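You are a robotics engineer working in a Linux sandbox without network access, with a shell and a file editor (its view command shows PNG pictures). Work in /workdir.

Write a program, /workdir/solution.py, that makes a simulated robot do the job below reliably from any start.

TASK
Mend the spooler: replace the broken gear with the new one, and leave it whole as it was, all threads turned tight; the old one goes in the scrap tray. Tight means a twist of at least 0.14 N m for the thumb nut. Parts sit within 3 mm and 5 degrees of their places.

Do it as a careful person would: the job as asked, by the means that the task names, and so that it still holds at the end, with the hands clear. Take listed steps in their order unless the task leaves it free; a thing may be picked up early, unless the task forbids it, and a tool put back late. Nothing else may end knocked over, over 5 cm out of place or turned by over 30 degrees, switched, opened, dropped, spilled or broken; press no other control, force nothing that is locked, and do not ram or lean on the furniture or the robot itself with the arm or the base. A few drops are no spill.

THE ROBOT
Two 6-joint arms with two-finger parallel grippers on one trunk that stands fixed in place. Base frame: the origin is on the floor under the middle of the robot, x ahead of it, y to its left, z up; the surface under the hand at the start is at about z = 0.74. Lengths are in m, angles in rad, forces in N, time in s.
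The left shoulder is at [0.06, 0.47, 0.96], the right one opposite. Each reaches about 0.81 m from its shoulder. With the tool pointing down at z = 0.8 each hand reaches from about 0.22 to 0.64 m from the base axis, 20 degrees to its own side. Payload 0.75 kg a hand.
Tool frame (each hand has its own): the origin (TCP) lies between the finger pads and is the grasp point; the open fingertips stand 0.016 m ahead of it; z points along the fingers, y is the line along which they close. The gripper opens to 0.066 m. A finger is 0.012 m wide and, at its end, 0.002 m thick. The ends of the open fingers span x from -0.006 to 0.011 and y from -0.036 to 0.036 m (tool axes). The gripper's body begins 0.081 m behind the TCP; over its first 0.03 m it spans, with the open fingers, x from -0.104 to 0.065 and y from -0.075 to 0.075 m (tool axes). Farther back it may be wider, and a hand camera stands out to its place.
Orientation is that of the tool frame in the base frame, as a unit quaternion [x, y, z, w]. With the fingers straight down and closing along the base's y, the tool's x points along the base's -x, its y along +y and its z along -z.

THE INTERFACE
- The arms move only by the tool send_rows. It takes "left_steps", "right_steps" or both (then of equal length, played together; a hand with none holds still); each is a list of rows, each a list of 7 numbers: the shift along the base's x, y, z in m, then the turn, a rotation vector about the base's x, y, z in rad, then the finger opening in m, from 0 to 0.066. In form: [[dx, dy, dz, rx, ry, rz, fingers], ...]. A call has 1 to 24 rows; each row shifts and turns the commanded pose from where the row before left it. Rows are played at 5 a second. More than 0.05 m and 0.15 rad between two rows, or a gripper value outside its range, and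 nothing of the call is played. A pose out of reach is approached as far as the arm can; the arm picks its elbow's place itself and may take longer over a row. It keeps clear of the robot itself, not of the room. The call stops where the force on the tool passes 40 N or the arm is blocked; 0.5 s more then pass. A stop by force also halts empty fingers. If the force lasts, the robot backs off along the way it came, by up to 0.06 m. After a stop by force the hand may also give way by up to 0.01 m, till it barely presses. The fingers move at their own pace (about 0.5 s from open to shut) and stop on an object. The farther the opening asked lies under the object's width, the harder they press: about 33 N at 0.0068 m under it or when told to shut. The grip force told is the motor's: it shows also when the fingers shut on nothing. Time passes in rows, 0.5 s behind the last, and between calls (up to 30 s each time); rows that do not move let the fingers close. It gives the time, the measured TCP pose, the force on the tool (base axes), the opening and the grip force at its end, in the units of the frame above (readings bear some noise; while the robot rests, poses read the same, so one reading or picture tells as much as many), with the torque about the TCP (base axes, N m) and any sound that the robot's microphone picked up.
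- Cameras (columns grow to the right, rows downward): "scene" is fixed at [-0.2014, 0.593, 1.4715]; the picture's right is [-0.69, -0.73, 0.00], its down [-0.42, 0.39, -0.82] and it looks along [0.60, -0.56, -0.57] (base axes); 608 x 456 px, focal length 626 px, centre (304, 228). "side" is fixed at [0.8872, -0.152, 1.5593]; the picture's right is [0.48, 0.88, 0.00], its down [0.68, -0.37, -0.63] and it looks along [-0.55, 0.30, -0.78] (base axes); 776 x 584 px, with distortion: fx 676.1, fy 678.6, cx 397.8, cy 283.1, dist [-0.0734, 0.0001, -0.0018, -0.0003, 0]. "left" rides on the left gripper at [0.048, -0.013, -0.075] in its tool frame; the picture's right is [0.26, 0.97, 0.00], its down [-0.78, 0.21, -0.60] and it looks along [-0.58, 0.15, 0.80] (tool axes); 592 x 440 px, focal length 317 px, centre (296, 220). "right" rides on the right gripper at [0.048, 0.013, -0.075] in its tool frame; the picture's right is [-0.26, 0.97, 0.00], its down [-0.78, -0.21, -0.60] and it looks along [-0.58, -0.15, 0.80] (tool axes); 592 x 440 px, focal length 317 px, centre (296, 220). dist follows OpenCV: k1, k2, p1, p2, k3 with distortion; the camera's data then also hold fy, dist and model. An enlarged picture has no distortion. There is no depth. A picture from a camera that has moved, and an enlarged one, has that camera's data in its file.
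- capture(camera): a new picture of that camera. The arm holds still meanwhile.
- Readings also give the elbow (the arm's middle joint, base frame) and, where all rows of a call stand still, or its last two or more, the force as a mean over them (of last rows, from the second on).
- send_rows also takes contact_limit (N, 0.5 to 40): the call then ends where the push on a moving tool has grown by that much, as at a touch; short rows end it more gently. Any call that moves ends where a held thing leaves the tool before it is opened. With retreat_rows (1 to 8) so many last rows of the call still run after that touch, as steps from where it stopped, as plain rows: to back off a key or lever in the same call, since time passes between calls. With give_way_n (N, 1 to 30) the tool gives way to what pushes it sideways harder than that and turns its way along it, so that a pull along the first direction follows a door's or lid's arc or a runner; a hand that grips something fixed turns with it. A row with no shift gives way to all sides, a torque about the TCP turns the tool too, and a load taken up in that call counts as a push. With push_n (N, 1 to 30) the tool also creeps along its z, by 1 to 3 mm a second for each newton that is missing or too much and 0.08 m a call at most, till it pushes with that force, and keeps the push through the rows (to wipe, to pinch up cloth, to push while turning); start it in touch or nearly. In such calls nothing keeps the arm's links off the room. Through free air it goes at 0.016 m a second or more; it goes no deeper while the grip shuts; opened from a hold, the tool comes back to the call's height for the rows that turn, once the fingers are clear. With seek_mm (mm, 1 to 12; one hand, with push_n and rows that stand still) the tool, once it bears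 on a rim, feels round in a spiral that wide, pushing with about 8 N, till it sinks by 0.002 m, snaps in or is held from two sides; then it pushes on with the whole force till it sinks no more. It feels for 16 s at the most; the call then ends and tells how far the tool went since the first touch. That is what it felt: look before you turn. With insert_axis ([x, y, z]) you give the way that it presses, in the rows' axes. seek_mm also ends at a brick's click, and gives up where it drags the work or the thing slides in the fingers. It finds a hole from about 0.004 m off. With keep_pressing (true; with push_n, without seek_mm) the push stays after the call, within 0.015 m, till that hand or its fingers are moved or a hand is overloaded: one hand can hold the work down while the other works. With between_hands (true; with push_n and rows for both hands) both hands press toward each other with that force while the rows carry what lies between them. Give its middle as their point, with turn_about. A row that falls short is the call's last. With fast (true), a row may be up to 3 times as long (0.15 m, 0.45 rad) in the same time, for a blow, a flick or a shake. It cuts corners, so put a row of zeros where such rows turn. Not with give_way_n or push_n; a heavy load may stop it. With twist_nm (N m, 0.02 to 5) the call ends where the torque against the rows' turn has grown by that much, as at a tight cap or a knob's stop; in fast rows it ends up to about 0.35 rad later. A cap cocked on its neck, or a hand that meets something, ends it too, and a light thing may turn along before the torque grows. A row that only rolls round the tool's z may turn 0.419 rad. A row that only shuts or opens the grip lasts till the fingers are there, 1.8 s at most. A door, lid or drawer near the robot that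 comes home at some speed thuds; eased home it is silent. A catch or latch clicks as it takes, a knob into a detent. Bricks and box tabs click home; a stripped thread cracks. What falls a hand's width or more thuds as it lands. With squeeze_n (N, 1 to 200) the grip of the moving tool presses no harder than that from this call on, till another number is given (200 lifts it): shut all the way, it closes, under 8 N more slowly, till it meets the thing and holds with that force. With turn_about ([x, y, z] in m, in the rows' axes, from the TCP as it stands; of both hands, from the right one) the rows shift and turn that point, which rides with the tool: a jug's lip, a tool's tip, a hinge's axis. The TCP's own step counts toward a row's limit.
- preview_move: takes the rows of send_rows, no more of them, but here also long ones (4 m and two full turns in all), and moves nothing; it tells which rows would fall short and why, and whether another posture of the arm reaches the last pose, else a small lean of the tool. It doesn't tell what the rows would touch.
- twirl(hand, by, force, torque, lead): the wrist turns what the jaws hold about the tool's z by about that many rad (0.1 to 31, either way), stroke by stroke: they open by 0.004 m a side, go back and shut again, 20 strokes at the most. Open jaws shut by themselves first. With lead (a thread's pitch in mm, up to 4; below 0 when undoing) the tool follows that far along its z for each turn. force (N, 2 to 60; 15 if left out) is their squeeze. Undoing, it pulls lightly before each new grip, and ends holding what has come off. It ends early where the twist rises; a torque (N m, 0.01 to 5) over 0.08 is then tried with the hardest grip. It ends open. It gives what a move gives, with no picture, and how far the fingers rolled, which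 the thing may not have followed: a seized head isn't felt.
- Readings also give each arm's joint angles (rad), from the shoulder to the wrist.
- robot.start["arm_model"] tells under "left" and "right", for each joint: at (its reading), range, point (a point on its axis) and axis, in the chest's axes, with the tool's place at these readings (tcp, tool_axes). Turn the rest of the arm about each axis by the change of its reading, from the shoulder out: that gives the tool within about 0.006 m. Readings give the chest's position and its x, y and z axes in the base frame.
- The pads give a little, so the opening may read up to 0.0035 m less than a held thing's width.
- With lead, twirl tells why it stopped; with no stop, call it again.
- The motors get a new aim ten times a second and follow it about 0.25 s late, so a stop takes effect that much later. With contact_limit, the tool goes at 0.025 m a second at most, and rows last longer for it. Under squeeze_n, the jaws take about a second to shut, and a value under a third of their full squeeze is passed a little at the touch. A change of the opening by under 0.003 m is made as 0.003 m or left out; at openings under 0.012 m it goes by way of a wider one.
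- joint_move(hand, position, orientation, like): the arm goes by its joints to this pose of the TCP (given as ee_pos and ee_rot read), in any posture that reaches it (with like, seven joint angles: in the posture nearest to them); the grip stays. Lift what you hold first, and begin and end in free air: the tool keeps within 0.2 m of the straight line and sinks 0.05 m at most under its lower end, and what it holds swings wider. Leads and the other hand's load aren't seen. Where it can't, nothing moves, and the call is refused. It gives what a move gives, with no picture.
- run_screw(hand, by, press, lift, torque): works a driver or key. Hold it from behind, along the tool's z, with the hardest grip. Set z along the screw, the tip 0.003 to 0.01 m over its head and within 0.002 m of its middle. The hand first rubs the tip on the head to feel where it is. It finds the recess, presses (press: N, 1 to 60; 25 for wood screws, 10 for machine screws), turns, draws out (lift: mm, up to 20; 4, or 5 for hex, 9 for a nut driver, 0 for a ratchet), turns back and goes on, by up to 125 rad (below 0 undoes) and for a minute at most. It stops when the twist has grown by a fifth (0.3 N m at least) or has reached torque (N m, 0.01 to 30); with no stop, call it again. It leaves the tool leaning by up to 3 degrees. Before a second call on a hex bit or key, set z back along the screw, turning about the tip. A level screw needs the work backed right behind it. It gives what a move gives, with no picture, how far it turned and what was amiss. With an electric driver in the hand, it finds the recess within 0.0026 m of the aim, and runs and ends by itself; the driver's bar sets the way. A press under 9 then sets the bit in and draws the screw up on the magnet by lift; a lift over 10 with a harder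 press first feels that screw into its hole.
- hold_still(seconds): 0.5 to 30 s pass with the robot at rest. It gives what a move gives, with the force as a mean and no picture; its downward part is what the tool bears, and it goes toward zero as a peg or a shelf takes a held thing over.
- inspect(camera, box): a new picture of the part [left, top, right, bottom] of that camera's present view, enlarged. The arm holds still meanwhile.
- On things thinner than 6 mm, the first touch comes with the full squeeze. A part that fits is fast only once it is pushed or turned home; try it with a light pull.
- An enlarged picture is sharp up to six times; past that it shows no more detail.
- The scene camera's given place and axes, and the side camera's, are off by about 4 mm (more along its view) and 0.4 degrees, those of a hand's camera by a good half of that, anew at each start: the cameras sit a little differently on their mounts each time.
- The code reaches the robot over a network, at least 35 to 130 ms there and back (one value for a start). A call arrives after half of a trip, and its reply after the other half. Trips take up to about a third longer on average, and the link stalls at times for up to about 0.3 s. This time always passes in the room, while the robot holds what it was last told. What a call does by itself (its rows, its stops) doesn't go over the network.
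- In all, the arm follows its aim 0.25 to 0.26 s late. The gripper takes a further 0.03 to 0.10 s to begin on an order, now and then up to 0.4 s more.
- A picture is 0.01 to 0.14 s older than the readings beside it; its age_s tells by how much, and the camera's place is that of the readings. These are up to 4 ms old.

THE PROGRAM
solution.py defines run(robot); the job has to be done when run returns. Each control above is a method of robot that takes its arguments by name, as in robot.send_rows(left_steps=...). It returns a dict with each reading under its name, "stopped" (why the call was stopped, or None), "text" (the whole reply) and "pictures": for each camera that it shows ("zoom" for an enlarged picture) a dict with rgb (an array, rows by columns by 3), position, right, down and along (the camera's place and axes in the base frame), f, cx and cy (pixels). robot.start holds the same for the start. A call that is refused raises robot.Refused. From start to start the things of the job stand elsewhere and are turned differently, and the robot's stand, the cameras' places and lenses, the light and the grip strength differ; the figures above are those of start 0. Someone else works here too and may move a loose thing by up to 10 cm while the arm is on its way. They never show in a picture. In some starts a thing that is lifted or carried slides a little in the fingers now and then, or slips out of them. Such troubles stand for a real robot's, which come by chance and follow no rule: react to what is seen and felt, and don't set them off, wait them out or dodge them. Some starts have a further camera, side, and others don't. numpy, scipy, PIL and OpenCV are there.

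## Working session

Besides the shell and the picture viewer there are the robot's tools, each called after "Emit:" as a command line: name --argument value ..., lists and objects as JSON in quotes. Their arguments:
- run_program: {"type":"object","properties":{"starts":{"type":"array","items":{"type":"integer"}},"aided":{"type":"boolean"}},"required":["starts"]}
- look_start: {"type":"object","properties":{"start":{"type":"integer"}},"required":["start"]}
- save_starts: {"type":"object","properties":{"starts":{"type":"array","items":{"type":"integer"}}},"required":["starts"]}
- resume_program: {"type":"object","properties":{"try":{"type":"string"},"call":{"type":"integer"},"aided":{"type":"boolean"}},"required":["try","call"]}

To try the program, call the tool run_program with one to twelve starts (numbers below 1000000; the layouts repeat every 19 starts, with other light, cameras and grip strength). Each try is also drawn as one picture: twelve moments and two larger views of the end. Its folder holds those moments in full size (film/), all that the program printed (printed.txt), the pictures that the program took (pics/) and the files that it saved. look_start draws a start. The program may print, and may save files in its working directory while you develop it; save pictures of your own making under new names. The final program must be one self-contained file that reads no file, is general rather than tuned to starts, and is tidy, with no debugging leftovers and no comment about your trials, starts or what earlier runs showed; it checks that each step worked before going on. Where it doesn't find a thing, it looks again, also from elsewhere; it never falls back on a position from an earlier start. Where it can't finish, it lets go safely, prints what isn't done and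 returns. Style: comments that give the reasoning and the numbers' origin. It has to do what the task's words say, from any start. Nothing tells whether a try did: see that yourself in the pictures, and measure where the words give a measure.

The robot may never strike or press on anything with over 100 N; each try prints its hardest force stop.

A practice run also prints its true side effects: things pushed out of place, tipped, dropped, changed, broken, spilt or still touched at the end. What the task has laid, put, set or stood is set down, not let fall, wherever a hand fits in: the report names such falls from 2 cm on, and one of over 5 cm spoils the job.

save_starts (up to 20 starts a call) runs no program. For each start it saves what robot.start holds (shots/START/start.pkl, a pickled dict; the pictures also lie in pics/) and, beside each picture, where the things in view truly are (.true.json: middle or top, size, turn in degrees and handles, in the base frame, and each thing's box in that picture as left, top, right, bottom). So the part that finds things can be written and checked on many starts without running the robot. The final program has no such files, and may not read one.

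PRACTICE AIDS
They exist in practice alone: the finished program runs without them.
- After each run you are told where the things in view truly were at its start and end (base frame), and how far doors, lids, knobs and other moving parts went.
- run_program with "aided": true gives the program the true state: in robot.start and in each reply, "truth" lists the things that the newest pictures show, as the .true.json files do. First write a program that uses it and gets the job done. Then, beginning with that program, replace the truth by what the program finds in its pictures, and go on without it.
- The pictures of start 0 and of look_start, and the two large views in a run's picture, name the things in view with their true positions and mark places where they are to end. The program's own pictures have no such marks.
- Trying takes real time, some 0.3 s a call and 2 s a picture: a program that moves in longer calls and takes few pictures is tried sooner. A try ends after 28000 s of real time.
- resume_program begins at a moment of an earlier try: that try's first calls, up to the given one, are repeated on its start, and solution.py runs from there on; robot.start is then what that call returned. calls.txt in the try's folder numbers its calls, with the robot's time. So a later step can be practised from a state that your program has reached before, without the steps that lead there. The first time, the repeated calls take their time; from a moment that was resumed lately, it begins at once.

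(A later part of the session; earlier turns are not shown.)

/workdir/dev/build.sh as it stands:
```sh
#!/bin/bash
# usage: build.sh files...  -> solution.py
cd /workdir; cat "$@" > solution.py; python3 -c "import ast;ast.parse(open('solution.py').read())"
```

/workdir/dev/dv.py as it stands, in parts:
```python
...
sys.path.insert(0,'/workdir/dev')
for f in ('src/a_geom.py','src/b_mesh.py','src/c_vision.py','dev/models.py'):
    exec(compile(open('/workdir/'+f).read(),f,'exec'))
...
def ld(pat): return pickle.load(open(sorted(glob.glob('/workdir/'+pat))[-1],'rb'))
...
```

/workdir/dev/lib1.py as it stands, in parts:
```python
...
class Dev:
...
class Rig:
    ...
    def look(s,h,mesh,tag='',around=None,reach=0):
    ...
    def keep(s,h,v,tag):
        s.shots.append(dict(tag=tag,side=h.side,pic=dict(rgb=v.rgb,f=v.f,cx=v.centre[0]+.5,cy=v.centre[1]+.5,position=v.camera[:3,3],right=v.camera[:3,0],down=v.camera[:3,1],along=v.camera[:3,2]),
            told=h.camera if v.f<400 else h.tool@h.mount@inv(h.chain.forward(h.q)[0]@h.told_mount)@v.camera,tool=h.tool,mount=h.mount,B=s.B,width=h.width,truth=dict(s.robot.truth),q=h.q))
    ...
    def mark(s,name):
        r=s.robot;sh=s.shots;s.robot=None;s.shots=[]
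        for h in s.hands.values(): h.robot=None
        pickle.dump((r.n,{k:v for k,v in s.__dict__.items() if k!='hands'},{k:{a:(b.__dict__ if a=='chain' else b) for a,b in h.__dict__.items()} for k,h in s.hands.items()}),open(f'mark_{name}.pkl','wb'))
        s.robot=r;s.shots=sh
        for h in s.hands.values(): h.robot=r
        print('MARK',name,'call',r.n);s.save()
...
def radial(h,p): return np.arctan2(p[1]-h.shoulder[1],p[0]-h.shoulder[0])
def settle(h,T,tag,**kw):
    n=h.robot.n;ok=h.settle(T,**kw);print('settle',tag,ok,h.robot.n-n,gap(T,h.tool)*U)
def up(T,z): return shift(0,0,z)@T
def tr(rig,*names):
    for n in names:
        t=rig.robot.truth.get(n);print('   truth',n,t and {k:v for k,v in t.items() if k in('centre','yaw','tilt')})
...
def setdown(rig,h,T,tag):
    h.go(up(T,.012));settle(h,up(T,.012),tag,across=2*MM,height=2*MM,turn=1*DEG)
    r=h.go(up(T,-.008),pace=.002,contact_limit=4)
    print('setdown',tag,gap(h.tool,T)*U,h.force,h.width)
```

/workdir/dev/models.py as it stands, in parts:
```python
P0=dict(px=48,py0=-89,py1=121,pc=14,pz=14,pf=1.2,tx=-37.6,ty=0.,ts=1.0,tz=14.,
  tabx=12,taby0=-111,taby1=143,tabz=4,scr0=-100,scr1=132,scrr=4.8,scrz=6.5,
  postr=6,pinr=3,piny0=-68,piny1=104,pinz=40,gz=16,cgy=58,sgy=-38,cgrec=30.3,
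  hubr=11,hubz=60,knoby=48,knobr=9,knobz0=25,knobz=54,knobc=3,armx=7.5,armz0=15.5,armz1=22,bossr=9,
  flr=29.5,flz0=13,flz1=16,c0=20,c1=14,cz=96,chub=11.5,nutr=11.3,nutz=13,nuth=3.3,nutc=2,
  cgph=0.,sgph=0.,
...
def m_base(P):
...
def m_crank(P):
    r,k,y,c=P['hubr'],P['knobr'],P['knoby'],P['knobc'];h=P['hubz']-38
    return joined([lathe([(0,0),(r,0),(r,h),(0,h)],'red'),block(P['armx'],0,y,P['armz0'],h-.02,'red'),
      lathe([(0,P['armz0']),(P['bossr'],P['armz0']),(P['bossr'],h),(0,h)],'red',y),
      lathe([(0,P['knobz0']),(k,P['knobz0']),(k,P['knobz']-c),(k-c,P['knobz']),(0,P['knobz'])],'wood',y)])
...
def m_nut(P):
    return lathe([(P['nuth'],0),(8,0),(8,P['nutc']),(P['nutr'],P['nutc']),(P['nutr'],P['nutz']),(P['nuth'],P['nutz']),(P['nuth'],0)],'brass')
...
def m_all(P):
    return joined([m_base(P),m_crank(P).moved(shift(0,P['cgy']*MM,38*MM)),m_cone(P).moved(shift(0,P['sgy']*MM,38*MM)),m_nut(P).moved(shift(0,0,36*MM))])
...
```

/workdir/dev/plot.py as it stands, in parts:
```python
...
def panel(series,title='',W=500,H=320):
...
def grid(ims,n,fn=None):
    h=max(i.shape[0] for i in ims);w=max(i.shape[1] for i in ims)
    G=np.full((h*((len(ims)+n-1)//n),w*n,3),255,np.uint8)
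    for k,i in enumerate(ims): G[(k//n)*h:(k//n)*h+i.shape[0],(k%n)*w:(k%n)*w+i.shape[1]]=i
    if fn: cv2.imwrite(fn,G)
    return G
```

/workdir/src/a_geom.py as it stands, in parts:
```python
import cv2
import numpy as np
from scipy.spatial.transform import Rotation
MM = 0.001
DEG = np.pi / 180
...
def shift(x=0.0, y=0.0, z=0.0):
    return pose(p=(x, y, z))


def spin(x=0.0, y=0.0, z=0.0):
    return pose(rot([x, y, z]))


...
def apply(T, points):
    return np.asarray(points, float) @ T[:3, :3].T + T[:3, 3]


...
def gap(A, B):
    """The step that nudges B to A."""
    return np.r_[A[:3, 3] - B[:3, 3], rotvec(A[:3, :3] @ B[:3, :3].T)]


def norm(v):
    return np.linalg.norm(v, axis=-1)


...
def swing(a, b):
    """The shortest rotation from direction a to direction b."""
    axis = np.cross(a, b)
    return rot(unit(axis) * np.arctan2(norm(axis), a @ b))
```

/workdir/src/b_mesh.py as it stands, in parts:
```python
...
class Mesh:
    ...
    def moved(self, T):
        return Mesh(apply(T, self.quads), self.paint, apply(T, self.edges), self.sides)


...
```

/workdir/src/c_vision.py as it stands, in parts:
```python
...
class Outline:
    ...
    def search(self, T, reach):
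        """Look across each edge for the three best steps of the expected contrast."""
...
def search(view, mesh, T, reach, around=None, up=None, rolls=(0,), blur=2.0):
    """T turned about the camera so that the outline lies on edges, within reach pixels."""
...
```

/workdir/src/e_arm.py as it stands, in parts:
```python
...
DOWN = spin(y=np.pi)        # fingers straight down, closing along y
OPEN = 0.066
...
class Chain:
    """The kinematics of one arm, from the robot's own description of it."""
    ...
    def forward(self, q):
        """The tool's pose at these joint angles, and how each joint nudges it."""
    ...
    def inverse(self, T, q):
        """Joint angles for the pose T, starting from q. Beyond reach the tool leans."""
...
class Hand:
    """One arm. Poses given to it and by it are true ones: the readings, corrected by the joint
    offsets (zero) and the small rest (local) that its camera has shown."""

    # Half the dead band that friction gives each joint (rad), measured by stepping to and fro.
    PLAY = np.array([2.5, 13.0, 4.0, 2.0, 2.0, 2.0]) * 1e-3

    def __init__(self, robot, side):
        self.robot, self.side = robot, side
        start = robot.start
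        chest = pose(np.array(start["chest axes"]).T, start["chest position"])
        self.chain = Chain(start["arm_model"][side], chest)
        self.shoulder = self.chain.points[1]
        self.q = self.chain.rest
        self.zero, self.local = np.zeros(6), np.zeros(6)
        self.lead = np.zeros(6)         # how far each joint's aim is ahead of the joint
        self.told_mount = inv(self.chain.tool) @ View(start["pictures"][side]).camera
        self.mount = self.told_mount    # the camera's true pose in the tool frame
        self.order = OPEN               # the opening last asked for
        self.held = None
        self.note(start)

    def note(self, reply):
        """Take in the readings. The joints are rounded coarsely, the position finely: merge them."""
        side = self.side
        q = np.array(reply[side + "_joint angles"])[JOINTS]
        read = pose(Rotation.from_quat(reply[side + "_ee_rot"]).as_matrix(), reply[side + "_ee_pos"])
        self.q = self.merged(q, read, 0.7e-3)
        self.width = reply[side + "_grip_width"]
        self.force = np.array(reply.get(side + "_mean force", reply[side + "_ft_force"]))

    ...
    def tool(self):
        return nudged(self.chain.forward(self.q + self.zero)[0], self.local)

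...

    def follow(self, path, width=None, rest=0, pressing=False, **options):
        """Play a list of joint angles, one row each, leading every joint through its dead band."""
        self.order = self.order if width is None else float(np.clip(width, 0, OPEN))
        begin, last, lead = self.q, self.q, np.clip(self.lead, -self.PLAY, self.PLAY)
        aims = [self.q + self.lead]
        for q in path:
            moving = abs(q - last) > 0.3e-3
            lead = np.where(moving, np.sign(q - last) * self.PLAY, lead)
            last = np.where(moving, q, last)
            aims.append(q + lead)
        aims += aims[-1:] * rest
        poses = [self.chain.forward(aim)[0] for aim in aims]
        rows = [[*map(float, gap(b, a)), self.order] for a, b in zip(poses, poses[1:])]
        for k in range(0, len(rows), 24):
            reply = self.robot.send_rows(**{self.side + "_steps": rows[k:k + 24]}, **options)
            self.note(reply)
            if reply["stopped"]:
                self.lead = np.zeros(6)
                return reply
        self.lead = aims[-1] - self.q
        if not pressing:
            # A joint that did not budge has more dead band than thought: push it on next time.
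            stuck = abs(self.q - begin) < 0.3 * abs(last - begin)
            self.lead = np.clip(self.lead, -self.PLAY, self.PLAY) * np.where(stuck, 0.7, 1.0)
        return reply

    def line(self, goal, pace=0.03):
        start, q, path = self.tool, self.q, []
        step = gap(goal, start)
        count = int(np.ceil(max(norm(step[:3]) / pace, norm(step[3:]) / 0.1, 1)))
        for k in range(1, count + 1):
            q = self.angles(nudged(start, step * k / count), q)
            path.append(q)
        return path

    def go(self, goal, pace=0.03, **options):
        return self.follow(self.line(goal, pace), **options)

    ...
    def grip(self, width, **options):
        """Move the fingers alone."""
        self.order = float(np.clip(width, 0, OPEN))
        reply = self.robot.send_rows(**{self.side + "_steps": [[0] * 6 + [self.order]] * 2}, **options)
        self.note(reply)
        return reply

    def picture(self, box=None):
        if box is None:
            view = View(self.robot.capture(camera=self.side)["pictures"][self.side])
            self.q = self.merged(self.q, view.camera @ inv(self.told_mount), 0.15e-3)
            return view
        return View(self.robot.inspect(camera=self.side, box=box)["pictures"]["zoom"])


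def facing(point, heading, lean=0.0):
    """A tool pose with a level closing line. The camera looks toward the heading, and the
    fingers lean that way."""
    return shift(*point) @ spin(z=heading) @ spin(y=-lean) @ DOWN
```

Emit:
resume_program --try "011_start8" --call 80 --aided true

```text
start 8: the program ran to its end; ended at 363 s after 31 calls; force stops 0; side effects: none; picture: runs/012_start8/film.png
truly, at the start (base frame, m): crank gear middle [0.37, 0.122, 0.773], turned -90.0 degrees; spindle gear middle [0.37, 0.026, 0.773], turned -90.0 degrees; new gear middle [0.225, 0.051, 0.746], turned -61.0 degrees; gear cover middle [0.37, 0.082, 0.773], turned -90.0 degrees; thumb nut middle [0.37, 0.064, 0.782], turned -90.0 degrees; spooler crank middle [0.37, 0.145, 0.805], turned -90.0 degrees; winding cone middle [0.37, 0.026, 0.826], turned -90.0 degrees; broken gear middle [0.37, 0.064, 0.762], turned -82.0 degrees; scrap tray top [0.244, 0.302, 0.744], turned -66.0 degrees; leaflet middle [0.589, 0.182, 0.873], turned -92.0 degrees; scrap tray middle [0.244, 0.302, 0.755], turned -66.0 degrees
truly, at the end (base frame, m): crank gear middle [0.37, 0.122, 0.773], turned -89.0 degrees; spindle gear middle [0.37, 0.026, 0.773], turned -90.0 degrees; new gear middle [0.225, 0.051, 0.746], turned -61.0 degrees; gear cover middle [0.37, 0.083, 0.773], turned -90.0 degrees; thumb nut middle [0.37, 0.087, 0.786], turned -162.0 degrees; spooler crank middle [0.282, 0.16, 0.762], turned -88.0 degrees; winding cone middle [0.259, -0.034, 0.788], turned -90.0 degrees; broken gear middle [0.37, 0.064, 0.762], turned -82.0 degrees; scrap tray top [0.244, 0.302, 0.744], turned -66.0 degrees; leaflet middle [0.589, 0.182, 0.873], turned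 -92.0 degrees; scrap tray middle [0.244, 0.302, 0.755], turned -66.0 degrees
.43]
MARK nut call 97
time_s: 146.1
left_ee_pos: [0.3705, 0.063, 0.8011]
left_ee_rot: [0.419, 0.907, -0.025, -0.006]
left_ft_force: [0.8, -0.6, 0.2]
left_mean force: [0.32, -0.18, 0.42]
left_wrist_torque: [0.04, -0.01, -0.02]
left_grip_width: 0.0659
left_grasp_force: 0.0
left_joint angles: [0.899, 0.737, 0.0, 1.326, 0.058, 1.07, 0.005]
left_elbow: [0.213, 0.2781, 1.1418]
right_ee_pos: [0.2787, -0.4495, 1.0036]
right_ee_rot: [-0.002, 1.0, 0.0, 0.009]
right_ft_force: [-0.7, -0.8, -0.6]
right_mean force: [0.13, 0.02, -0.05]
right_wrist_torque: [-0.03, -0.02, 0.01]
right_grip_width: 0.0659
right_grasp_force: 0.2
right_joint angles: [0.094, -0.459, 0.0, 2.204, -0.002, 1.379, 0.091]
right_elbow: [-0.019, -0.4782, 1.255]
chest position: [-0.0, 0.0, 0.96]
chest axes: [[1.0, 0.0, 0.0], [0.0, 1.0, 0.0], [0.0, 0.0, 1.0]]
fingers rolled: -6.283
strokes: 4 146.1 25.544654846191406
after [ 0.79 -2.08  3.86 -0.31 -0.25 -3.23] [ 0.32 -0.18  0.42] 0.0659 [ 0.   -0.   -0.01  0.    0.   -0.05]
   truth thumb nut {'centre': [0.37, 0.064, 0.783], 'yaw': -83.0, 'tilt': 0}
strokes: 4 184.0 20.057425260543823
after [ 0.27 -1.15  5.18 -0.31 -0.27 -5.04] [-0.48  0.66  0.48] 0.0325 [ 0.   -0.01  0.01  0.   -0.   -0.03]
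   truth thumb nut {'centre': [0.37, 0.064, 0.784], 'yaw': -78.0, 'tilt': 0}
strokes: 4 220.3 20.45858335494995
after [-0.99  0.35  1.39 -0.33 -0.29 -6.49] [-0.04  0.17  0.36] 0.0315 [ 0.    0.    0.01  0.   -0.02 -0.02]
   truth thumb nut {'centre': [0.37, 0.064, 0.785], 'yaw': -78.0, 'tilt': 0}
strokes: 4 256.5 18.892990350723267
after [-1.35  1.04  1.22 -0.09 -0.34 -7.82] [-0.61  0.64  0.27] 0.0315 [ 0.    0.    0.   -0.    0.   -0.02]
   truth thumb nut {'centre': [0.37, 0.064, 0.786], 'yaw': -80.0, 'tilt': 0}
strokes: 4 290.6 17.05432438850403
after [ -1.81   2.18   0.32   0.23  -0.03 -10.31] [-0.31  0.36  0.49] 0.0315 [ 0.    0.   -0.    0.    0.   -0.04]
   truth thumb nut {'centre': [0.37, 0.064, 0.787], 'yaw': -82.0, 'tilt': 0}
strokes: 4 326.2 18.05115008354187
after [  0.01   0.05   7.75   0.41  -0.39 -11.76] [ 0.4  -0.71 -0.94] 0.0315 [ 0.   -0.01 -0.02 -0.01  0.02 -0.02]
   truth thumb nut {'centre': [0.37, 0.064, 0.788], 'yaw': -85.0, 'tilt': 0}
   [110] stopped: the grip shut on nothing
stopped: the grip shut on nothing 362.4 15.173580169677734
after [  0.25  -1.74   6.54  -0.29  -1.12 -32.85] [ 0.4  -0.01  0.26] 0.0 [ 0.   -0.    0.01  0.   -0.03 -0.37]
   truth thumb nut {'centre': [0.37, 0.087, 0.786], 'yaw': -162.0, 'tilt': 90}
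MARK undone call 111
```

```bash
cd /workdir; python3 - <<'E'
s=open('src/e_arm.py').read()
s=s.replace("""        self.lead = np.zeros(6)         # how far each joint's aim is ahead of the joint
""","""        # The motors' aim is not told, so it is tracked: aim = joint + bias + a lead within PLAY.
        # At rest the arm hangs below its aim by SAG; an aim near plumb is taken to be plumb.
        self.aim = self.chain.forward(self.q - self.SAG)[0]
        if norm(gap(self.aim, DOWN)[3:]) < 1.5 * DEG:
            self.aim[:3, :3] = DOWN[:3, :3]
        self.bias = self.aimed() - self.q
""")
s=s.replace("""    PLAY = np.array([2.5, 13.0, 4.0, 2.0, 2.0, 2.0]) * 1e-3
""","""    PLAY = np.array([2.5, 13.0, 4.0, 2.0, 2.0, 2.0]) * 1e-3
    SAG = np.array([0.0, 4.0, 12.0, 0.0, -2.0, 0.0]) * 1e-3
""")
i=s.index("    def follow(");j=s.index("    def line(")
s=s[:i]+'''    def aimed(self):
        return self.chain.inverse(self.aim, self.q)

    def send(self, poses, width=None, **options):
        """Move the aim through these poses, one row each."""
        self.order = self.order if width is None else float(np.clip(width, 0, OPEN))
        for k in range(0, len(poses), 24):
            part = [self.aim] + poses[k:k + 24]
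            rows = [[*map(float, gap(b, a)), self.order] for a, b in zip(part, part[1:])]
            reply = self.robot.send_rows(**{self.side + "_steps": rows}, **options)
            self.note(reply)
            self.aim = part[-1]
            if reply["stopped"] or "push_n" in options:
                # The robot has put the aim where the tool is; the aim's axis stays the row's.
                row = re.search(r"row (\\d+)", reply["stopped"] or "")
                axis = part[min(int(row[1]), len(rows)) if row else -1][:3, 2]
                self.aim = self.chain.forward(self.q + self.bias)[0]
                self.aim[:3, :3] = swing(self.aim[:3, 2], axis) @ self.aim[:3, :3]
                break
        return reply

    def follow(self, path, rest=0, pressing=False, **options):
        """Play a list of joint angles, leading every joint through its dead band."""
        begin = last = self.q
        lead = np.clip(self.aimed() - self.q - self.bias, -self.PLAY, self.PLAY)
        poses = []
        for q in path:
            moving = abs(q - last) > 0.3e-3
            lead = np.where(moving, np.sign(q - last) * self.PLAY, lead)
            last = np.where(moving, q, last)
            poses.append(self.chain.forward(q + self.bias + lead)[0])
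        reply = self.send(poses + poses[-1:] * rest, **options)
        if not (pressing or reply["stopped"]):
            # A joint that did not budge has more dead band than thought: push it on next time.
            stuck = abs(self.q - begin) < 0.3 * abs(last - begin)
            ahead = self.aimed() - self.q
            lead = np.clip(ahead - self.bias, -self.PLAY, self.PLAY)
            self.bias = ahead - lead * np.where(stuck, 0.7, 1.0)
        return reply

    def roll(self, angle, step=0.4, **options):
        """Turn about the fingers' axis; positive is clockwise as seen from above."""
        count = int(np.ceil(abs(angle) / step))
        return self.send([self.aim @ spin(z=angle * (k + 1) / count) for k in range(count)], **options)

'''+s[j:]
s=s.replace("""        self.order = float(np.clip(width, 0, OPEN))
        reply = self.robot.send_rows(**{self.side + "_steps": [[0] * 6 + [self.order]] * 2}, **options)
        self.note(reply)
        return reply
""","""        return self.send([self.aim] * 2, width, **options)
""")
s=s.replace("""        self.force = np.array(""","""        self.twist = np.array(reply[side + "_wrist_torque"]) @ read[:3, 2]
        self.force = np.array(""")
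open('src/e_arm.py','w').write(s)
s=open('src/a_geom.py').read()
s=s.replace("import cv2\n","import re\n\nimport cv2\n");open('src/a_geom.py','w').write(s)
E
cat > dev/exp4.py <<'E'
def run(robot):
    robot=Dev(robot);rig,h=begin(robot);P=lambda x,y,z:apply(rig.B,np.array([x,y,z])*MM)
    M=m_all(P0);base=m_base(P0)
    crank=m_crank(P0).moved(shift(0,.058,.038));nut=m_nut(P0).moved(shift(0,0,.036))
    hd=radial(h,P(0,-38,0))
    G=facing(P(0,-38,126),hd);h.go(up(G,.04),width=.05);settle(h,up(G,.04),'pre cone');rig.look(h,M,'pre cone')
    G=facing(P(0,-38,126),hd);h.go(G,pace=.01);settle(h,G,'cone')
    h.grip(0);h.go(up(G,.04),pace=.005)
    D=facing(P(-110,-100,126-38),hd);h.go(up(D,.078));setdown(rig,h,D,'cone');h.grip(.05);h.go(up(D,.05),pace=.01)
    h.go(up(D,.10));G=facing(P(0,58,44+16),-90*DEG)
    h.go(up(G,.13));h.go(up(G,.06),width=.045);settle(h,up(G,.06),'pre crank');rig.look(h,base+crank+nut,'pre crank')
    G=facing(P(0,58,44+16),-90*DEG);h.go(G,pace=.01);settle(h,G,'crank')
    h.grip(0);h.go(up(G,.04),pace=.005)
    D=facing(P(-90,110,60-38),-90*DEG);h.go(up(D,.078));setdown(rig,h,D,'crank');h.grip(.045);h.go(up(D,.12),pace=.02)
    hd=-130*DEG
    G=facing(P(0,0,55),hd);h.go(up(G,.08),width=.034);h.go(up(G,.025),width=.034);settle(h,up(G,.025),'pre nut');rig.look(h,base+nut,'pre nut')
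    G=facing(P(0,0,55),hd);h.go(G,pace=.01);settle(h,G,'nut');rig.look(h,base+nut,'at nut')
    G=facing(P(0,0,55),hd);settle(h,G,'nut')
    rig.mark('nut')
    def st(tag,r): print(tag,'%.1f'%r['time_s'],gap(h.tool,G)*U,'F',h.force,'tw %.3f'%h.twist,'w',h.width,r['left_grasp_force'],'lag6 %.3f'%(h.aimed()-h.q)[5])
    st('grip',h.grip(0))
    for k in range(8): st('step',h.roll(-.04))
    st('roll',h.roll(-np.pi+.32))
    for k in range(14):
        z0=h.tool[2,3];a=h.aim
        if k>=9:
            st('pull',h.go(up(h.tool,.004),pressing=True))
            if h.tool[2,3]-z0>.0025: print('off');break
            st('back',h.send([a]))
        st('open',h.grip(.03));st('ret',h.roll(np.pi));rig.keep(h,h.picture(),f'tw{k}');tr(rig,'thumb nut')
        st('grip',h.grip(0));st('roll',h.roll(-np.pi))
    h.go(up(h.tool,.02),pace=.005);rig.keep(h,h.picture(),f'off');tr(rig,'thumb nut')
    rig.mark('undone')
E
dev/build.sh src/a_geom.py src/b_mesh.py src/c_vision.py dev/models.py src/e_arm.py dev/lib1.py dev/exp4.py
```

```text
(no output)
```

Emit:
run_program --starts '[8]' --aided true

```text
start 8: the program ran to its end; ended at 173 s after 141 calls; force stops 0; side effects: sp nut is still touched; picture: runs/013_start8/film.png
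truly, at the start (base frame, m): crank gear middle [0.37, 0.122, 0.773], turned -90.0 degrees; spindle gear middle [0.37, 0.026, 0.773], turned -90.0 degrees; new gear middle [0.225, 0.051, 0.746], turned -61.0 degrees; gear cover middle [0.37, 0.082, 0.773], turned -90.0 degrees; thumb nut middle [0.37, 0.064, 0.782], turned -90.0 degrees; spooler crank middle [0.37, 0.145, 0.805], turned -90.0 degrees; winding cone middle [0.37, 0.026, 0.826], turned -90.0 degrees; broken gear middle [0.37, 0.064, 0.762], turned -82.0 degrees; scrap tray top [0.244, 0.302, 0.744], turned -66.0 degrees; leaflet middle [0.589, 0.182, 0.873], turned -92.0 degrees; scrap tray middle [0.244, 0.302, 0.755], turned -66.0 degrees
truly, at the end (base frame, m): crank gear middle [0.37, 0.122, 0.773], turned -89.0 degrees; spindle gear middle [0.37, 0.026, 0.773], turned -90.0 degrees; new gear middle [0.225, 0.051, 0.746], turned -61.0 degrees; gear cover middle [0.37, 0.082, 0.773], turned -90.0 degrees; thumb nut middle [0.37, 0.068, 0.808], turned 40.0 degrees; spooler crank middle [0.28, 0.198, 0.762], turned -91.0 degrees; winding cone middle [0.261, -0.035, 0.788], turned -90.0 degrees; broken gear middle [0.37, 0.064, 0.762], turned -82.0 degrees; scrap tray top [0.244, 0.302, 0.744], turned -66.0 degrees; leaflet middle [0.589, 0.182, 0.873], turned -92.0 degrees; scrap tray middle [0.244, 0.302, 0.755], turned -66.0 degrees
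.18  -0.38  -1.79 179.67] F [ 2.  -0.1  1.9] tw 0.032 w 0.0193 32.6 lag6 0.006
pull 145.4 [ -0.24   0.8   -0.87  -0.94  -2.66 179.88] F [  3.4  -6.  -20.3] tw -0.025 w 0.0193 32.7 lag6 -0.003
back 146.2 [  0.04   0.58  -1.18  -0.98  -2.44 179.88] F [-0.4  0.6  8.3] tw 0.040 w 0.0193 32.6 lag6 -0.007
open 147.4 [  -0.69    0.15   -1.44    0.55    2.19 -179.99] F [-0.37  0.31  1.82] tw 0.008 w 0.0302 0.0 lag6 -0.005
ret 149.6 [-1.72 -0.55 -2.64  0.13  0.18  0.48] F [-0.5  0.3  2.1] tw -0.005 w 0.0302 0.5 lag6 0.003
   truth thumb nut {'centre': [0.37, 0.064, 0.787], 'yaw': -113.0, 'tilt': 0}
grip 151.0 [-1.32 -0.46 -2.64  0.13  0.18  0.23] F [ 0.9  -1.    1.88] tw -0.010 w 0.0193 32.7 lag6 0.008
roll 153.2 [ -0.32   0.57  -2.15  -0.39  -2.   179.58] F [0.1 2.4 3.6] tw 0.039 w 0.0193 32.8 lag6 0.006
pull 154.0 [ -0.48   0.81  -1.53  -0.81  -3.12 179.6 ] F [  2.6  -4.9 -20.3] tw 0.053 w 0.0193 33.1 lag6 -0.001
back 154.8 [  -0.04    0.58   -1.71    0.37    2.61 -179.96] F [-1.1  3.4 11.2] tw 0.064 w 0.0193 33.2 lag6 -0.005
open 156.0 [  -0.22    0.04   -2.56    0.46    1.93 -179.87] F [ 0.65 -0.03  8.15] tw 0.029 w 0.03 0.1 lag6 -0.005
ret 158.3 [-1.47 -1.66 -2.55 -0.14  0.11  0.5 ] F [-0.9 -0.9  5.6] tw -0.060 w 0.0302 0.1 lag6 0.004
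   truth thumb nut {'centre': [0.37, 0.064, 0.788], 'yaw': 46.0, 'tilt': 0}
grip 159.6 [-1.74 -1.47 -2.55 -0.11  0.14  0.22] F [ 1.22 -1.9   5.25] tw 0.011 w 0.0206 32.6 lag6 0.008
roll 161.8 [  0.59   1.37  -1.97  -0.31  -1.96 179.75] F [-1.   2.1  0.9] tw 0.061 w 0.0206 33.9 lag6 0.006
pull 162.6 [   0.3     1.53   -1.07    0.72    2.93 -179.91] F [  3.   -5.1 -19.8] tw -0.056 w 0.0208 32.4 lag6 -0.005
back 163.4 [   0.59    1.33   -1.37    0.73    2.92 -179.91] F [-0.4  2.5  6.6] tw -0.018 w 0.0206 32.7 lag6 -0.009
open 164.6 [   0.37    0.46   -2.38    0.36    1.95 -179.86] F [0.93 0.17 7.14] tw 0.019 w 0.0304 0.0 lag6 -0.003
ret 166.8 [-1.25 -1.28 -2.35 -0.11  0.09  0.55] F [-0.4 -1.   4.2] tw -0.006 w 0.0307 0.2 lag6 0.003
   truth thumb nut {'centre': [0.37, 0.064, 0.788], 'yaw': -139.0, 'tilt': 0}
grip 168.2 [-1.53 -1.07 -2.35 -0.03  0.13  0.46] F [-0.48  0.43  3.99] tw -0.009 w 0.0204 33.0 lag6 0.004
roll 170.4 [ -0.03   1.04  -2.05  -0.6   -1.87 179.88] F [-0.3  1.   0.9] tw -0.006 w 0.0204 33.5 lag6 0.000
pull 171.2 [   0.59    2.03    1.98    0.75    3.44 -179.83] F [-0.5 -0.1 -0.4] tw -0.019 w 0.0204 32.8 lag6 -0.003
off
   truth thumb nut {'centre': [0.37, 0.068, 0.808], 'yaw': 40.0, 'tilt': 4}
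MARK undone call 141
```

```bash
cd /workdir; cat runs/013_start8/printed.txt | cut -c1-200
```

```text
mount left [ 0.75  0.32 -3.67 -0.14 -0.05 -0.13] 0.91
look first sup 0.58 597 innov [-0.66 -7.76 -6.27  3.1   0.49 -3.12]
look second sup 0.56 520 innov [-0.79 -0.14  0.66  0.09 -0.06 -0.07]
look third sup 0.61 549 innov [-0.24  0.59 -0.43 -0.06 -0.08 -0.11]
zero [ 1.19  0.32 -0.07 -3.52 -0.01 -1.  ] B [ 0.45  2.63 -0.66 -0.02 -0.   -0.15]
settle pre cone True 0 [-0.16 -0.46  0.28 -0.01  0.2   0.19]
look pre cone sup 0.58 507 innov [-0.09  0.01 -0.41  0.05 -0.15  0.06]
settle cone True 1 [-0.26  0.14  0.9  -0.02 -0.11 -0.09]
settle cone True 1 [-0.69 -0.88  1.98 -0.03  0.05  0.08]
   [18] stopped: stopped in row 7 (left hand): the force on the tool changed by as much as was asked; the commanded pose now lies on the row's line, as far along as the tool got
setdown cone [-0.63  1.12 -0.8   0.62  0.24 -0.01] [0.3 0.  0.4] 0.0286
settle pre crank True 3 [ 0.36 -0.03 -0.61  0.17  0.22 -0.07]
look pre crank sup 0.58 589 innov [-0.45  0.35 -0.    0.18  0.04 -0.1 ]
settle crank True 3 [ 0.23 -0.19 -0.47  0.19  0.05  0.04]
settle crank True 1 [ 1.81 -0.1   0.86 -0.28 -0.1  -0.19]
   [37] stopped: stopped in row 7 (left hand): the force on the tool changed by as much as was asked; the commanded pose now lies on the row's line, as far along as the tool got
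setdown crank [-0.34 -1.28  1.36 -0.08 -0.23  0.08] [-0.3 -1.   2.4] 0.021
settle pre nut False 8 [ 0.93 -0.18  0.2  -0.08 -0.11  0.39]
look pre nut sup 0.55 530 innov [ 0.14  0.81  0.56 -0.1  -0.01 -0.08]
settle nut False 8 [-2.01 -0.82 -0.58  0.16 -0.07 -0.52]
look at nut sup 0.53 486 innov [-0.56  0.31  0.54 -0.03 -0.09 -0.06]
settle nut True 2 [ 0.15  0.58  0.73  0.15 -0.   -0.23]
MARK nut call 62
grip 72.6 [-0.55 -0.17 -1.13 -0.06  0.04  0.27] F [-0.23  0.56  5.74] tw -0.018 w 0.0208 33.0 lag6 0.009
step 73.4 [-0.63 -0.18 -1.12 -0.03  0.    1.95] F [-0.7  1.5  7.5] tw 0.058 w 0.0208 32.4 lag6 0.019
step 74.2 [-0.62 -0.18 -1.11 -0.   -0.04  4.39] F [0.2 1.  7.5] tw 0.018 w 0.0208 33.3 lag6 0.016
step 75.0 [-0.62 -0.21 -1.1   0.01 -0.09  6.72] F [-0.7  1.3  6.5] tw 0.057 w 0.0208 33.2 lag6 0.014
step 75.8 [-0.62 -0.2  -1.1   0.03 -0.1   9.05] F [-1.2  1.4  7.3] tw 0.057 w 0.0208 33.1 lag6 0.013
step 76.6 [-0.62 -0.22 -1.09  0.02 -0.13 11.2 ] F [-0.7  1.4  8. ] tw 0.005 w 0.0208 32.6 lag6 0.015
step 77.5 [-0.52 -0.23 -1.09 -0.   -0.13 13.65] F [0.2 1.6 8. ] tw 0.033 w 0.0208 33.0 lag6 0.013
step 78.3 [-0.52 -0.21 -1.09  0.01 -0.13 15.72] F [-0.9  2.   6.4] tw -0.026 w 0.0208 32.8 lag6 0.016
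step 79.4 [-0.51 -0.21 -1.08  0.03 -0.17 18.23] F [-0.5  1.1  6.9] tw 0.033 w 0.0208 32.9 lag6 0.012
roll 81.6 [ -0.54   0.15  -0.48  -0.58  -1.51 179.74] F [-0.2  1.5  5.8] tw 0.037 w 0.0208 33.1 lag6 0.004
open 82.8 [  -1.15    0.17   -2.07    0.46    1.74 -179.93] F [-0.32  0.96  1.4 ] tw -0.011 w 0.0307 0.0 lag6 -0.004
ret 85.0 [-1.74 -1.8  -2.54 -0.09  0.09  0.46] F [ 0.3 -0.2  3. ] tw -0.058 w 0.0307 0.1 lag6 0.003
   truth thumb nut {'centre': [0.37, 0.064, 0.783], 'yaw': 89.0, 'tilt': 0}
grip 86.3 [-1.96 -1.56 -2.55 -0.05  0.14  0.25] F [-0.36  0.35  4.18] tw -0.022 w 0.0208 32.8 lag6 0.007
roll 88.5 [  0.64   1.67  -2.16  -0.37  -1.82 179.67] F [-0.7  1.9  3.3] tw 0.048 w 0.0206 33.1 lag6 0.008
open 89.8 [   0.17    1.68   -2.36    0.28    2.09 -179.89] F [-1.38  2.33  1.98] tw -0.035 w 0.0307 0.3 lag6 -0.001
ret 92.1 [-2.65 -2.59 -2.45 -0.14  0.02  0.49] F [-1.3  0.7  3.2] tw -0.045 w 0.0307 0.1 lag6 -0.000
   truth thumb nut {'centre': [0.37, 0.064, 0.783], 'yaw': -92.0, 'tilt': 0}
grip 93.4 [-2.67 -2.46 -2.43 -0.11  0.03  0.12] F [-0.47 -0.08  3.71] tw -0.027 w 0.0206 33.1 lag6 0.006
roll 95.6 [  1.05   1.95  -2.13  -0.64  -1.72 179.8 ] F [-0.6  3.9  5. ] tw -0.007 w 0.0206 33.4 lag6 0.005
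open 96.8 [   0.67    1.85   -2.55    0.58    1.76 -179.82] F [-0.62  2.47  2.43] tw -0.047 w 0.0304 0.0 lag6 -0.002
ret 99.0 [-2.19 -0.05 -2.4   0.31  0.22  0.63] F [-0.9  1.2  1.1] tw 0.016 w 0.0307 0.3 lag6 -0.001
   truth thumb nut {'centre': [0.37, 0.064, 0.784], 'yaw': 86.0, 'tilt': 0}
grip 100.4 [-1.46 -0.86 -2.52 -0.03  0.08  0.08] F [ 0.92 -0.81  5.86] tw -0.014 w 0.0206 32.7 lag6 0.011
roll 102.8 [  -0.02    0.77   -2.06    0.43    1.88 -179.8 ] F [0.9 1.4 3.8] tw 0.020 w 0.0204 33.0 lag6 -0.004
open 104.0 [  -1.21    0.16   -2.25    0.47    2.02 -179.76] F [-0.8   1.22  1.84] tw 0.013 w 0.0304 0.3 lag6 -0.009
ret 106.3 [-1.6  -1.96 -2.64 -0.15  0.08  0.67] F [ 0.4 -1.2  5.9] tw -0.106 w 0.0304 0.3 lag6 -0.000
   truth thumb nut {'centre': [0.37, 0.064, 0.784], 'yaw': -105.0, 'tilt': 0}
grip 107.7 [-1.86 -1.67 -2.65 -0.05  0.15  0.07] F [-0.22 -0.23  3.42] tw 0.009 w 0.0195 33.2 lag6 0.010
roll 110.0 [  0.86   1.67  -2.05  -0.49  -1.85 179.99] F [-0.8  0.6  2.1] tw -0.006 w 0.0195 33.3 lag6 0.002
open 111.0 [  -1.33    0.48   -2.43    0.4     2.01 -179.9 ] F [-0.76  1.17  1.46] tw -0.006 w 0.0304 0.1 lag6 -0.005
ret 113.2 [-2.2  -0.68 -2.54  0.19  0.25  0.38] F [-1.6  1.6  2.5] tw 0.005 w 0.0304 0.2 lag6 0.004
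   truth thumb nut {'centre': [0.37, 0.064, 0.785], 'yaw': 72.0, 'tilt': 0}
grip 114.6 [-1.73 -0.94 -2.54  0.08  0.25 -0.28] F [ 0.57 -1.02  2.04] tw -0.030 w 0.0193 33.4 lag6 0.017
roll 116.8 [  0.05   1.24  -2.14  -0.65  -1.71 179.57] F [0.1 0.2 2.4] tw 0.011 w 0.0193 32.7 lag6 0.007
open 117.8 [  -1.25    0.47   -2.35    0.51    1.82 -179.77] F [-1.15  1.22  1.07] tw 0.014 w 0.0304 0.1 lag6 -0.007
ret 120.0 [-1.62 -0.76 -2.65  0.05  0.25  0.19] F [-0.6  0.9  3.2] tw -0.035 w 0.0302 0.1 lag6 0.010
   truth thumb nut {'centre': [0.37, 0.064, 0.785], 'yaw': -113.0, 'tilt': 0}
grip 121.3 [-1.72 -1.17 -2.55  0.    0.21  0.07] F [ 0.47 -0.8   2.68] tw -0.009 w 0.0197 32.6 lag6 0.011
roll 123.6 [ -0.13   0.94  -2.15  -0.58  -1.86 179.58] F [0.1 2.2 2.4] tw 0.018 w 0.0193 32.8 lag6 0.006
open 124.8 [  -1.35   -0.02   -2.33    0.56    1.94 -179.86] F [-0.49  1.34  1.41] tw 0.002 w 0.0304 0.1 lag6 -0.008
ret 127.0 [-0.91 -0.79 -2.41  0.12  0.04  0.35] F [-1.2  1.4  2.4] tw 0.036 w 0.0304 0.4 lag6 0.005
   truth thumb nut {'centre': [0.37, 0.064, 0.786], 'yaw': 71.0, 'tilt': 0}
grip 128.3 [-1.03 -0.74 -2.44  0.07  0.21  0.15] F [-0.27  0.85  4.25] tw 0.017 w 0.0193 33.3 lag6 0.011
roll 130.5 [ -0.25   0.57  -2.15  -0.43  -1.72 179.7 ] F [0.  1.6 3.3] tw 0.049 w 0.0193 33.5 lag6 0.005
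open 131.7 [  -0.55    0.57   -2.36    0.43    1.83 -179.71] F [-0.37  1.13  1.23] tw -0.017 w 0.0304 0.8 lag6 -0.006
ret 134.0 [-2.78 -3.06 -2.66 -0.28  0.12  0.43] F [-0.1 -1.   2.9] tw 0.006 w 0.0304 0.2 lag6 0.003
   truth thumb nut {'centre': [0.37, 0.064, 0.786], 'yaw': -109.0, 'tilt': 0}
grip 135.3 [-2.88 -2.75 -2.58 -0.24  0.18  0.05] F [-0.1  -0.46  4.18] tw 0.021 w 0.0193 32.7 lag6 0.010
roll 137.5 [   1.25    2.36   -1.84    0.66    1.68 -179.94] F [-1.2  2.2  1.9] tw 0.039 w 0.0193 32.5 lag6 0.001
open 138.7 [   0.46    1.95   -2.23    0.61    1.84 -179.62] F [-1.01  2.53  2.53] tw -0.018 w 0.0304 0.0 lag6 -0.007
ret 140.9 [-1.77 -0.19 -2.72  0.26  0.19  0.51] F [-1.4  1.7  0.9] tw 0.007 w 0.0304 0.1 lag6 0.002
   truth thumb nut {'centre': [0.37, 0.064, 0.787], 'yaw': 72.0, 'tilt': 0}
grip 142.2 [-1.1  -0.36 -2.44  0.11  0.24  0.13] F [0.24 0.06 1.3 ] tw -0.014 w 0.0193 33.0 lag6 0.011
roll 144.6 [ -0.23   0.57  -2.18  -0.38  -1.79 179.67] F [ 2.  -0.1  1.9] tw 0.032 w 0.0193 32.6 lag6 0.006
pull 145.4 [ -0.24   0.8   -0.87  -0.94  -2.66 179.88] F [  3.4  -6.  -20.3] tw -0.025 w 0.0193 32.7 lag6 -0.003
back 146.2 [  0.04   0.58  -1.18  -0.98  -2.44 179.88] F [-0.4  0.6  8.3] tw 0.040 w 0.0193 32.6 lag6 -0.007
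open 147.4 [  -0.69    0.15   -1.44    0.55    2.19 -179.99] F [-0.37  0.31  1.82] tw 0.008 w 0.0302 0.0 lag6 -0.005
ret 149.6 [-1.72 -0.55 -2.64  0.13  0.18  0.48] F [-0.5  0.3  2.1] tw -0.005 w 0.0302 0.5 lag6 0.003
   truth thumb nut {'centre': [0.37, 0.064, 0.787], 'yaw': -113.0, 'tilt': 0}
grip 151.0 [-1.32 -0.46 -2.64  0.13  0.18  0.23] F [ 0.9  -1.    1.88] tw -0.010 w 0.0193 32.7 lag6 0.008
roll 153.2 [ -0.32   0.57  -2.15  -0.39  -2.   179.58] F [0.1 2.4 3.6] tw 0.039 w 0.0193 32.8 lag6 0.006
pull 154.0 [ -0.48   0.81  -1.53  -0.81  -3.12 179.6 ] F [  2.6  -4.9 -20.3] tw 0.053 w 0.0193 33.1 lag6 -0.001
back 154.8 [  -0.04    0.58   -1.71    0.37    2.61 -179.96] F [-1.1  3.4 11.2] tw 0.064 w 0.0193 33.2 lag6 -0.005
open 156.0 [  -0.22    0.04   -2.56    0.46    1.93 -179.87] F [ 0.65 -0.03  8.15] tw 0.029 w 0.03 0.1 lag6 -0.005
ret 158.3 [-1.47 -1.66 -2.55 -0.14  0.11  0.5 ] F [-0.9 -0.9  5.6] tw -0.060 w 0.0302 0.1 lag6 0.004
   truth thumb nut {'centre': [0.37, 0.064, 0.788], 'yaw': 46.0, 'tilt': 0}
grip 159.6 [-1.74 -1.47 -2.55 -0.11  0.14  0.22] F [ 1.22 -1.9   5.25] tw 0.011 w 0.0206 32.6 lag6 0.008
roll 161.8 [  0.59   1.37  -1.97  -0.31  -1.96 179.75] F [-1.   2.1  0.9] tw 0.061 w 0.0206 33.9 lag6 0.006
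pull 162.6 [   0.3     1.53   -1.07    0.72    2.93 -179.91] F [  3.   -5.1 -19.8] tw -0.056 w 0.0208 32.4 lag6 -0.005
back 163.4 [   0.59    1.33   -1.37    0.73    2.92 -179.91] F [-0.4  2.5  6.6] tw -0.018 w 0.0206 32.7 lag6 -0.009
open 164.6 [   0.37    0.46   -2.38    0.36    1.95 -179.86] F [0.93 0.17 7.14] tw 0.019 w 0.0304 0.0 lag6 -0.003
ret 166.8 [-1.25 -1.28 -2.35 -0.11  0.09  0.55] F [-0.4 -1.   4.2] tw -0.006 w 0.0307 0.2 lag6 0.003
   truth thumb nut {'centre': [0.37, 0.064, 0.788], 'yaw': -139.0, 'tilt': 0}
grip 168.2 [-1.53 -1.07 -2.35 -0.03  0.13  0.46] F [-0.48  0.43  3.99] tw -0.009 w 0.0204 33.0 lag6 0.004
roll 170.4 [ -0.03   1.04  -2.05  -0.6   -1.87 179.88] F [-0.3  1.   0.9] tw -0.006 w 0.0204 33.5 lag6 0.000
pull 171.2 [   0.59    2.03    1.98    0.75    3.44 -179.83] F [-0.5 -0.1 -0.4] tw -0.019 w 0.0204 32.8 lag6 -0.003
off
   truth thumb nut {'centre': [0.37, 0.068, 0.808], 'yaw': 40.0, 'tilt': 4}
MARK undone call 141
```

```bash
cd /workdir; cat > /tmp/a.py <<'E'
exec(open('/workdir/dev/dv.py').read());exec(open('/workdir/src/e_arm.py').read())
ims=[]
for st in (8,4):
    am,log=ld(f'runs/010_start{st}/log.pkl');C=Chain(am,shift(0,0,.96));q=C.rest;A=[];Q=[];Tq=[];tags=[]
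    for l in log:
        q=C.inverse(l[2],l[3]);Q.append(q);A.append(C.inverse(l[1],q));Tq.append(C.forward(q)[1][:3].T@np.array(l[4]));tags.append(l[0])
    A=np.array(A);Q=np.array(Q);Tq=np.array(Tq)
    s=np.array([t[0]=='st' for t in tags]);u=np.array([t in('up','dn','zero') for t in tags])
    for j in (0,1,2,4): ims.append(panel([((Q-A)[s,j]*1e3,Tq[s,j])],f'{st} j{j} JtF vs read-cmd free',W=400,H=300))
    for j in (0,1,2,4): ims.append(panel([((Q-A)[u,j]*1e3,Tq[u,j])],f'{st} j{j} JtF vs read-cmd touch',W=400,H=300))
grid(ims,4,'/tmp/v.png')
E
python3 /tmp/a.py
```

```text
(no output)
```

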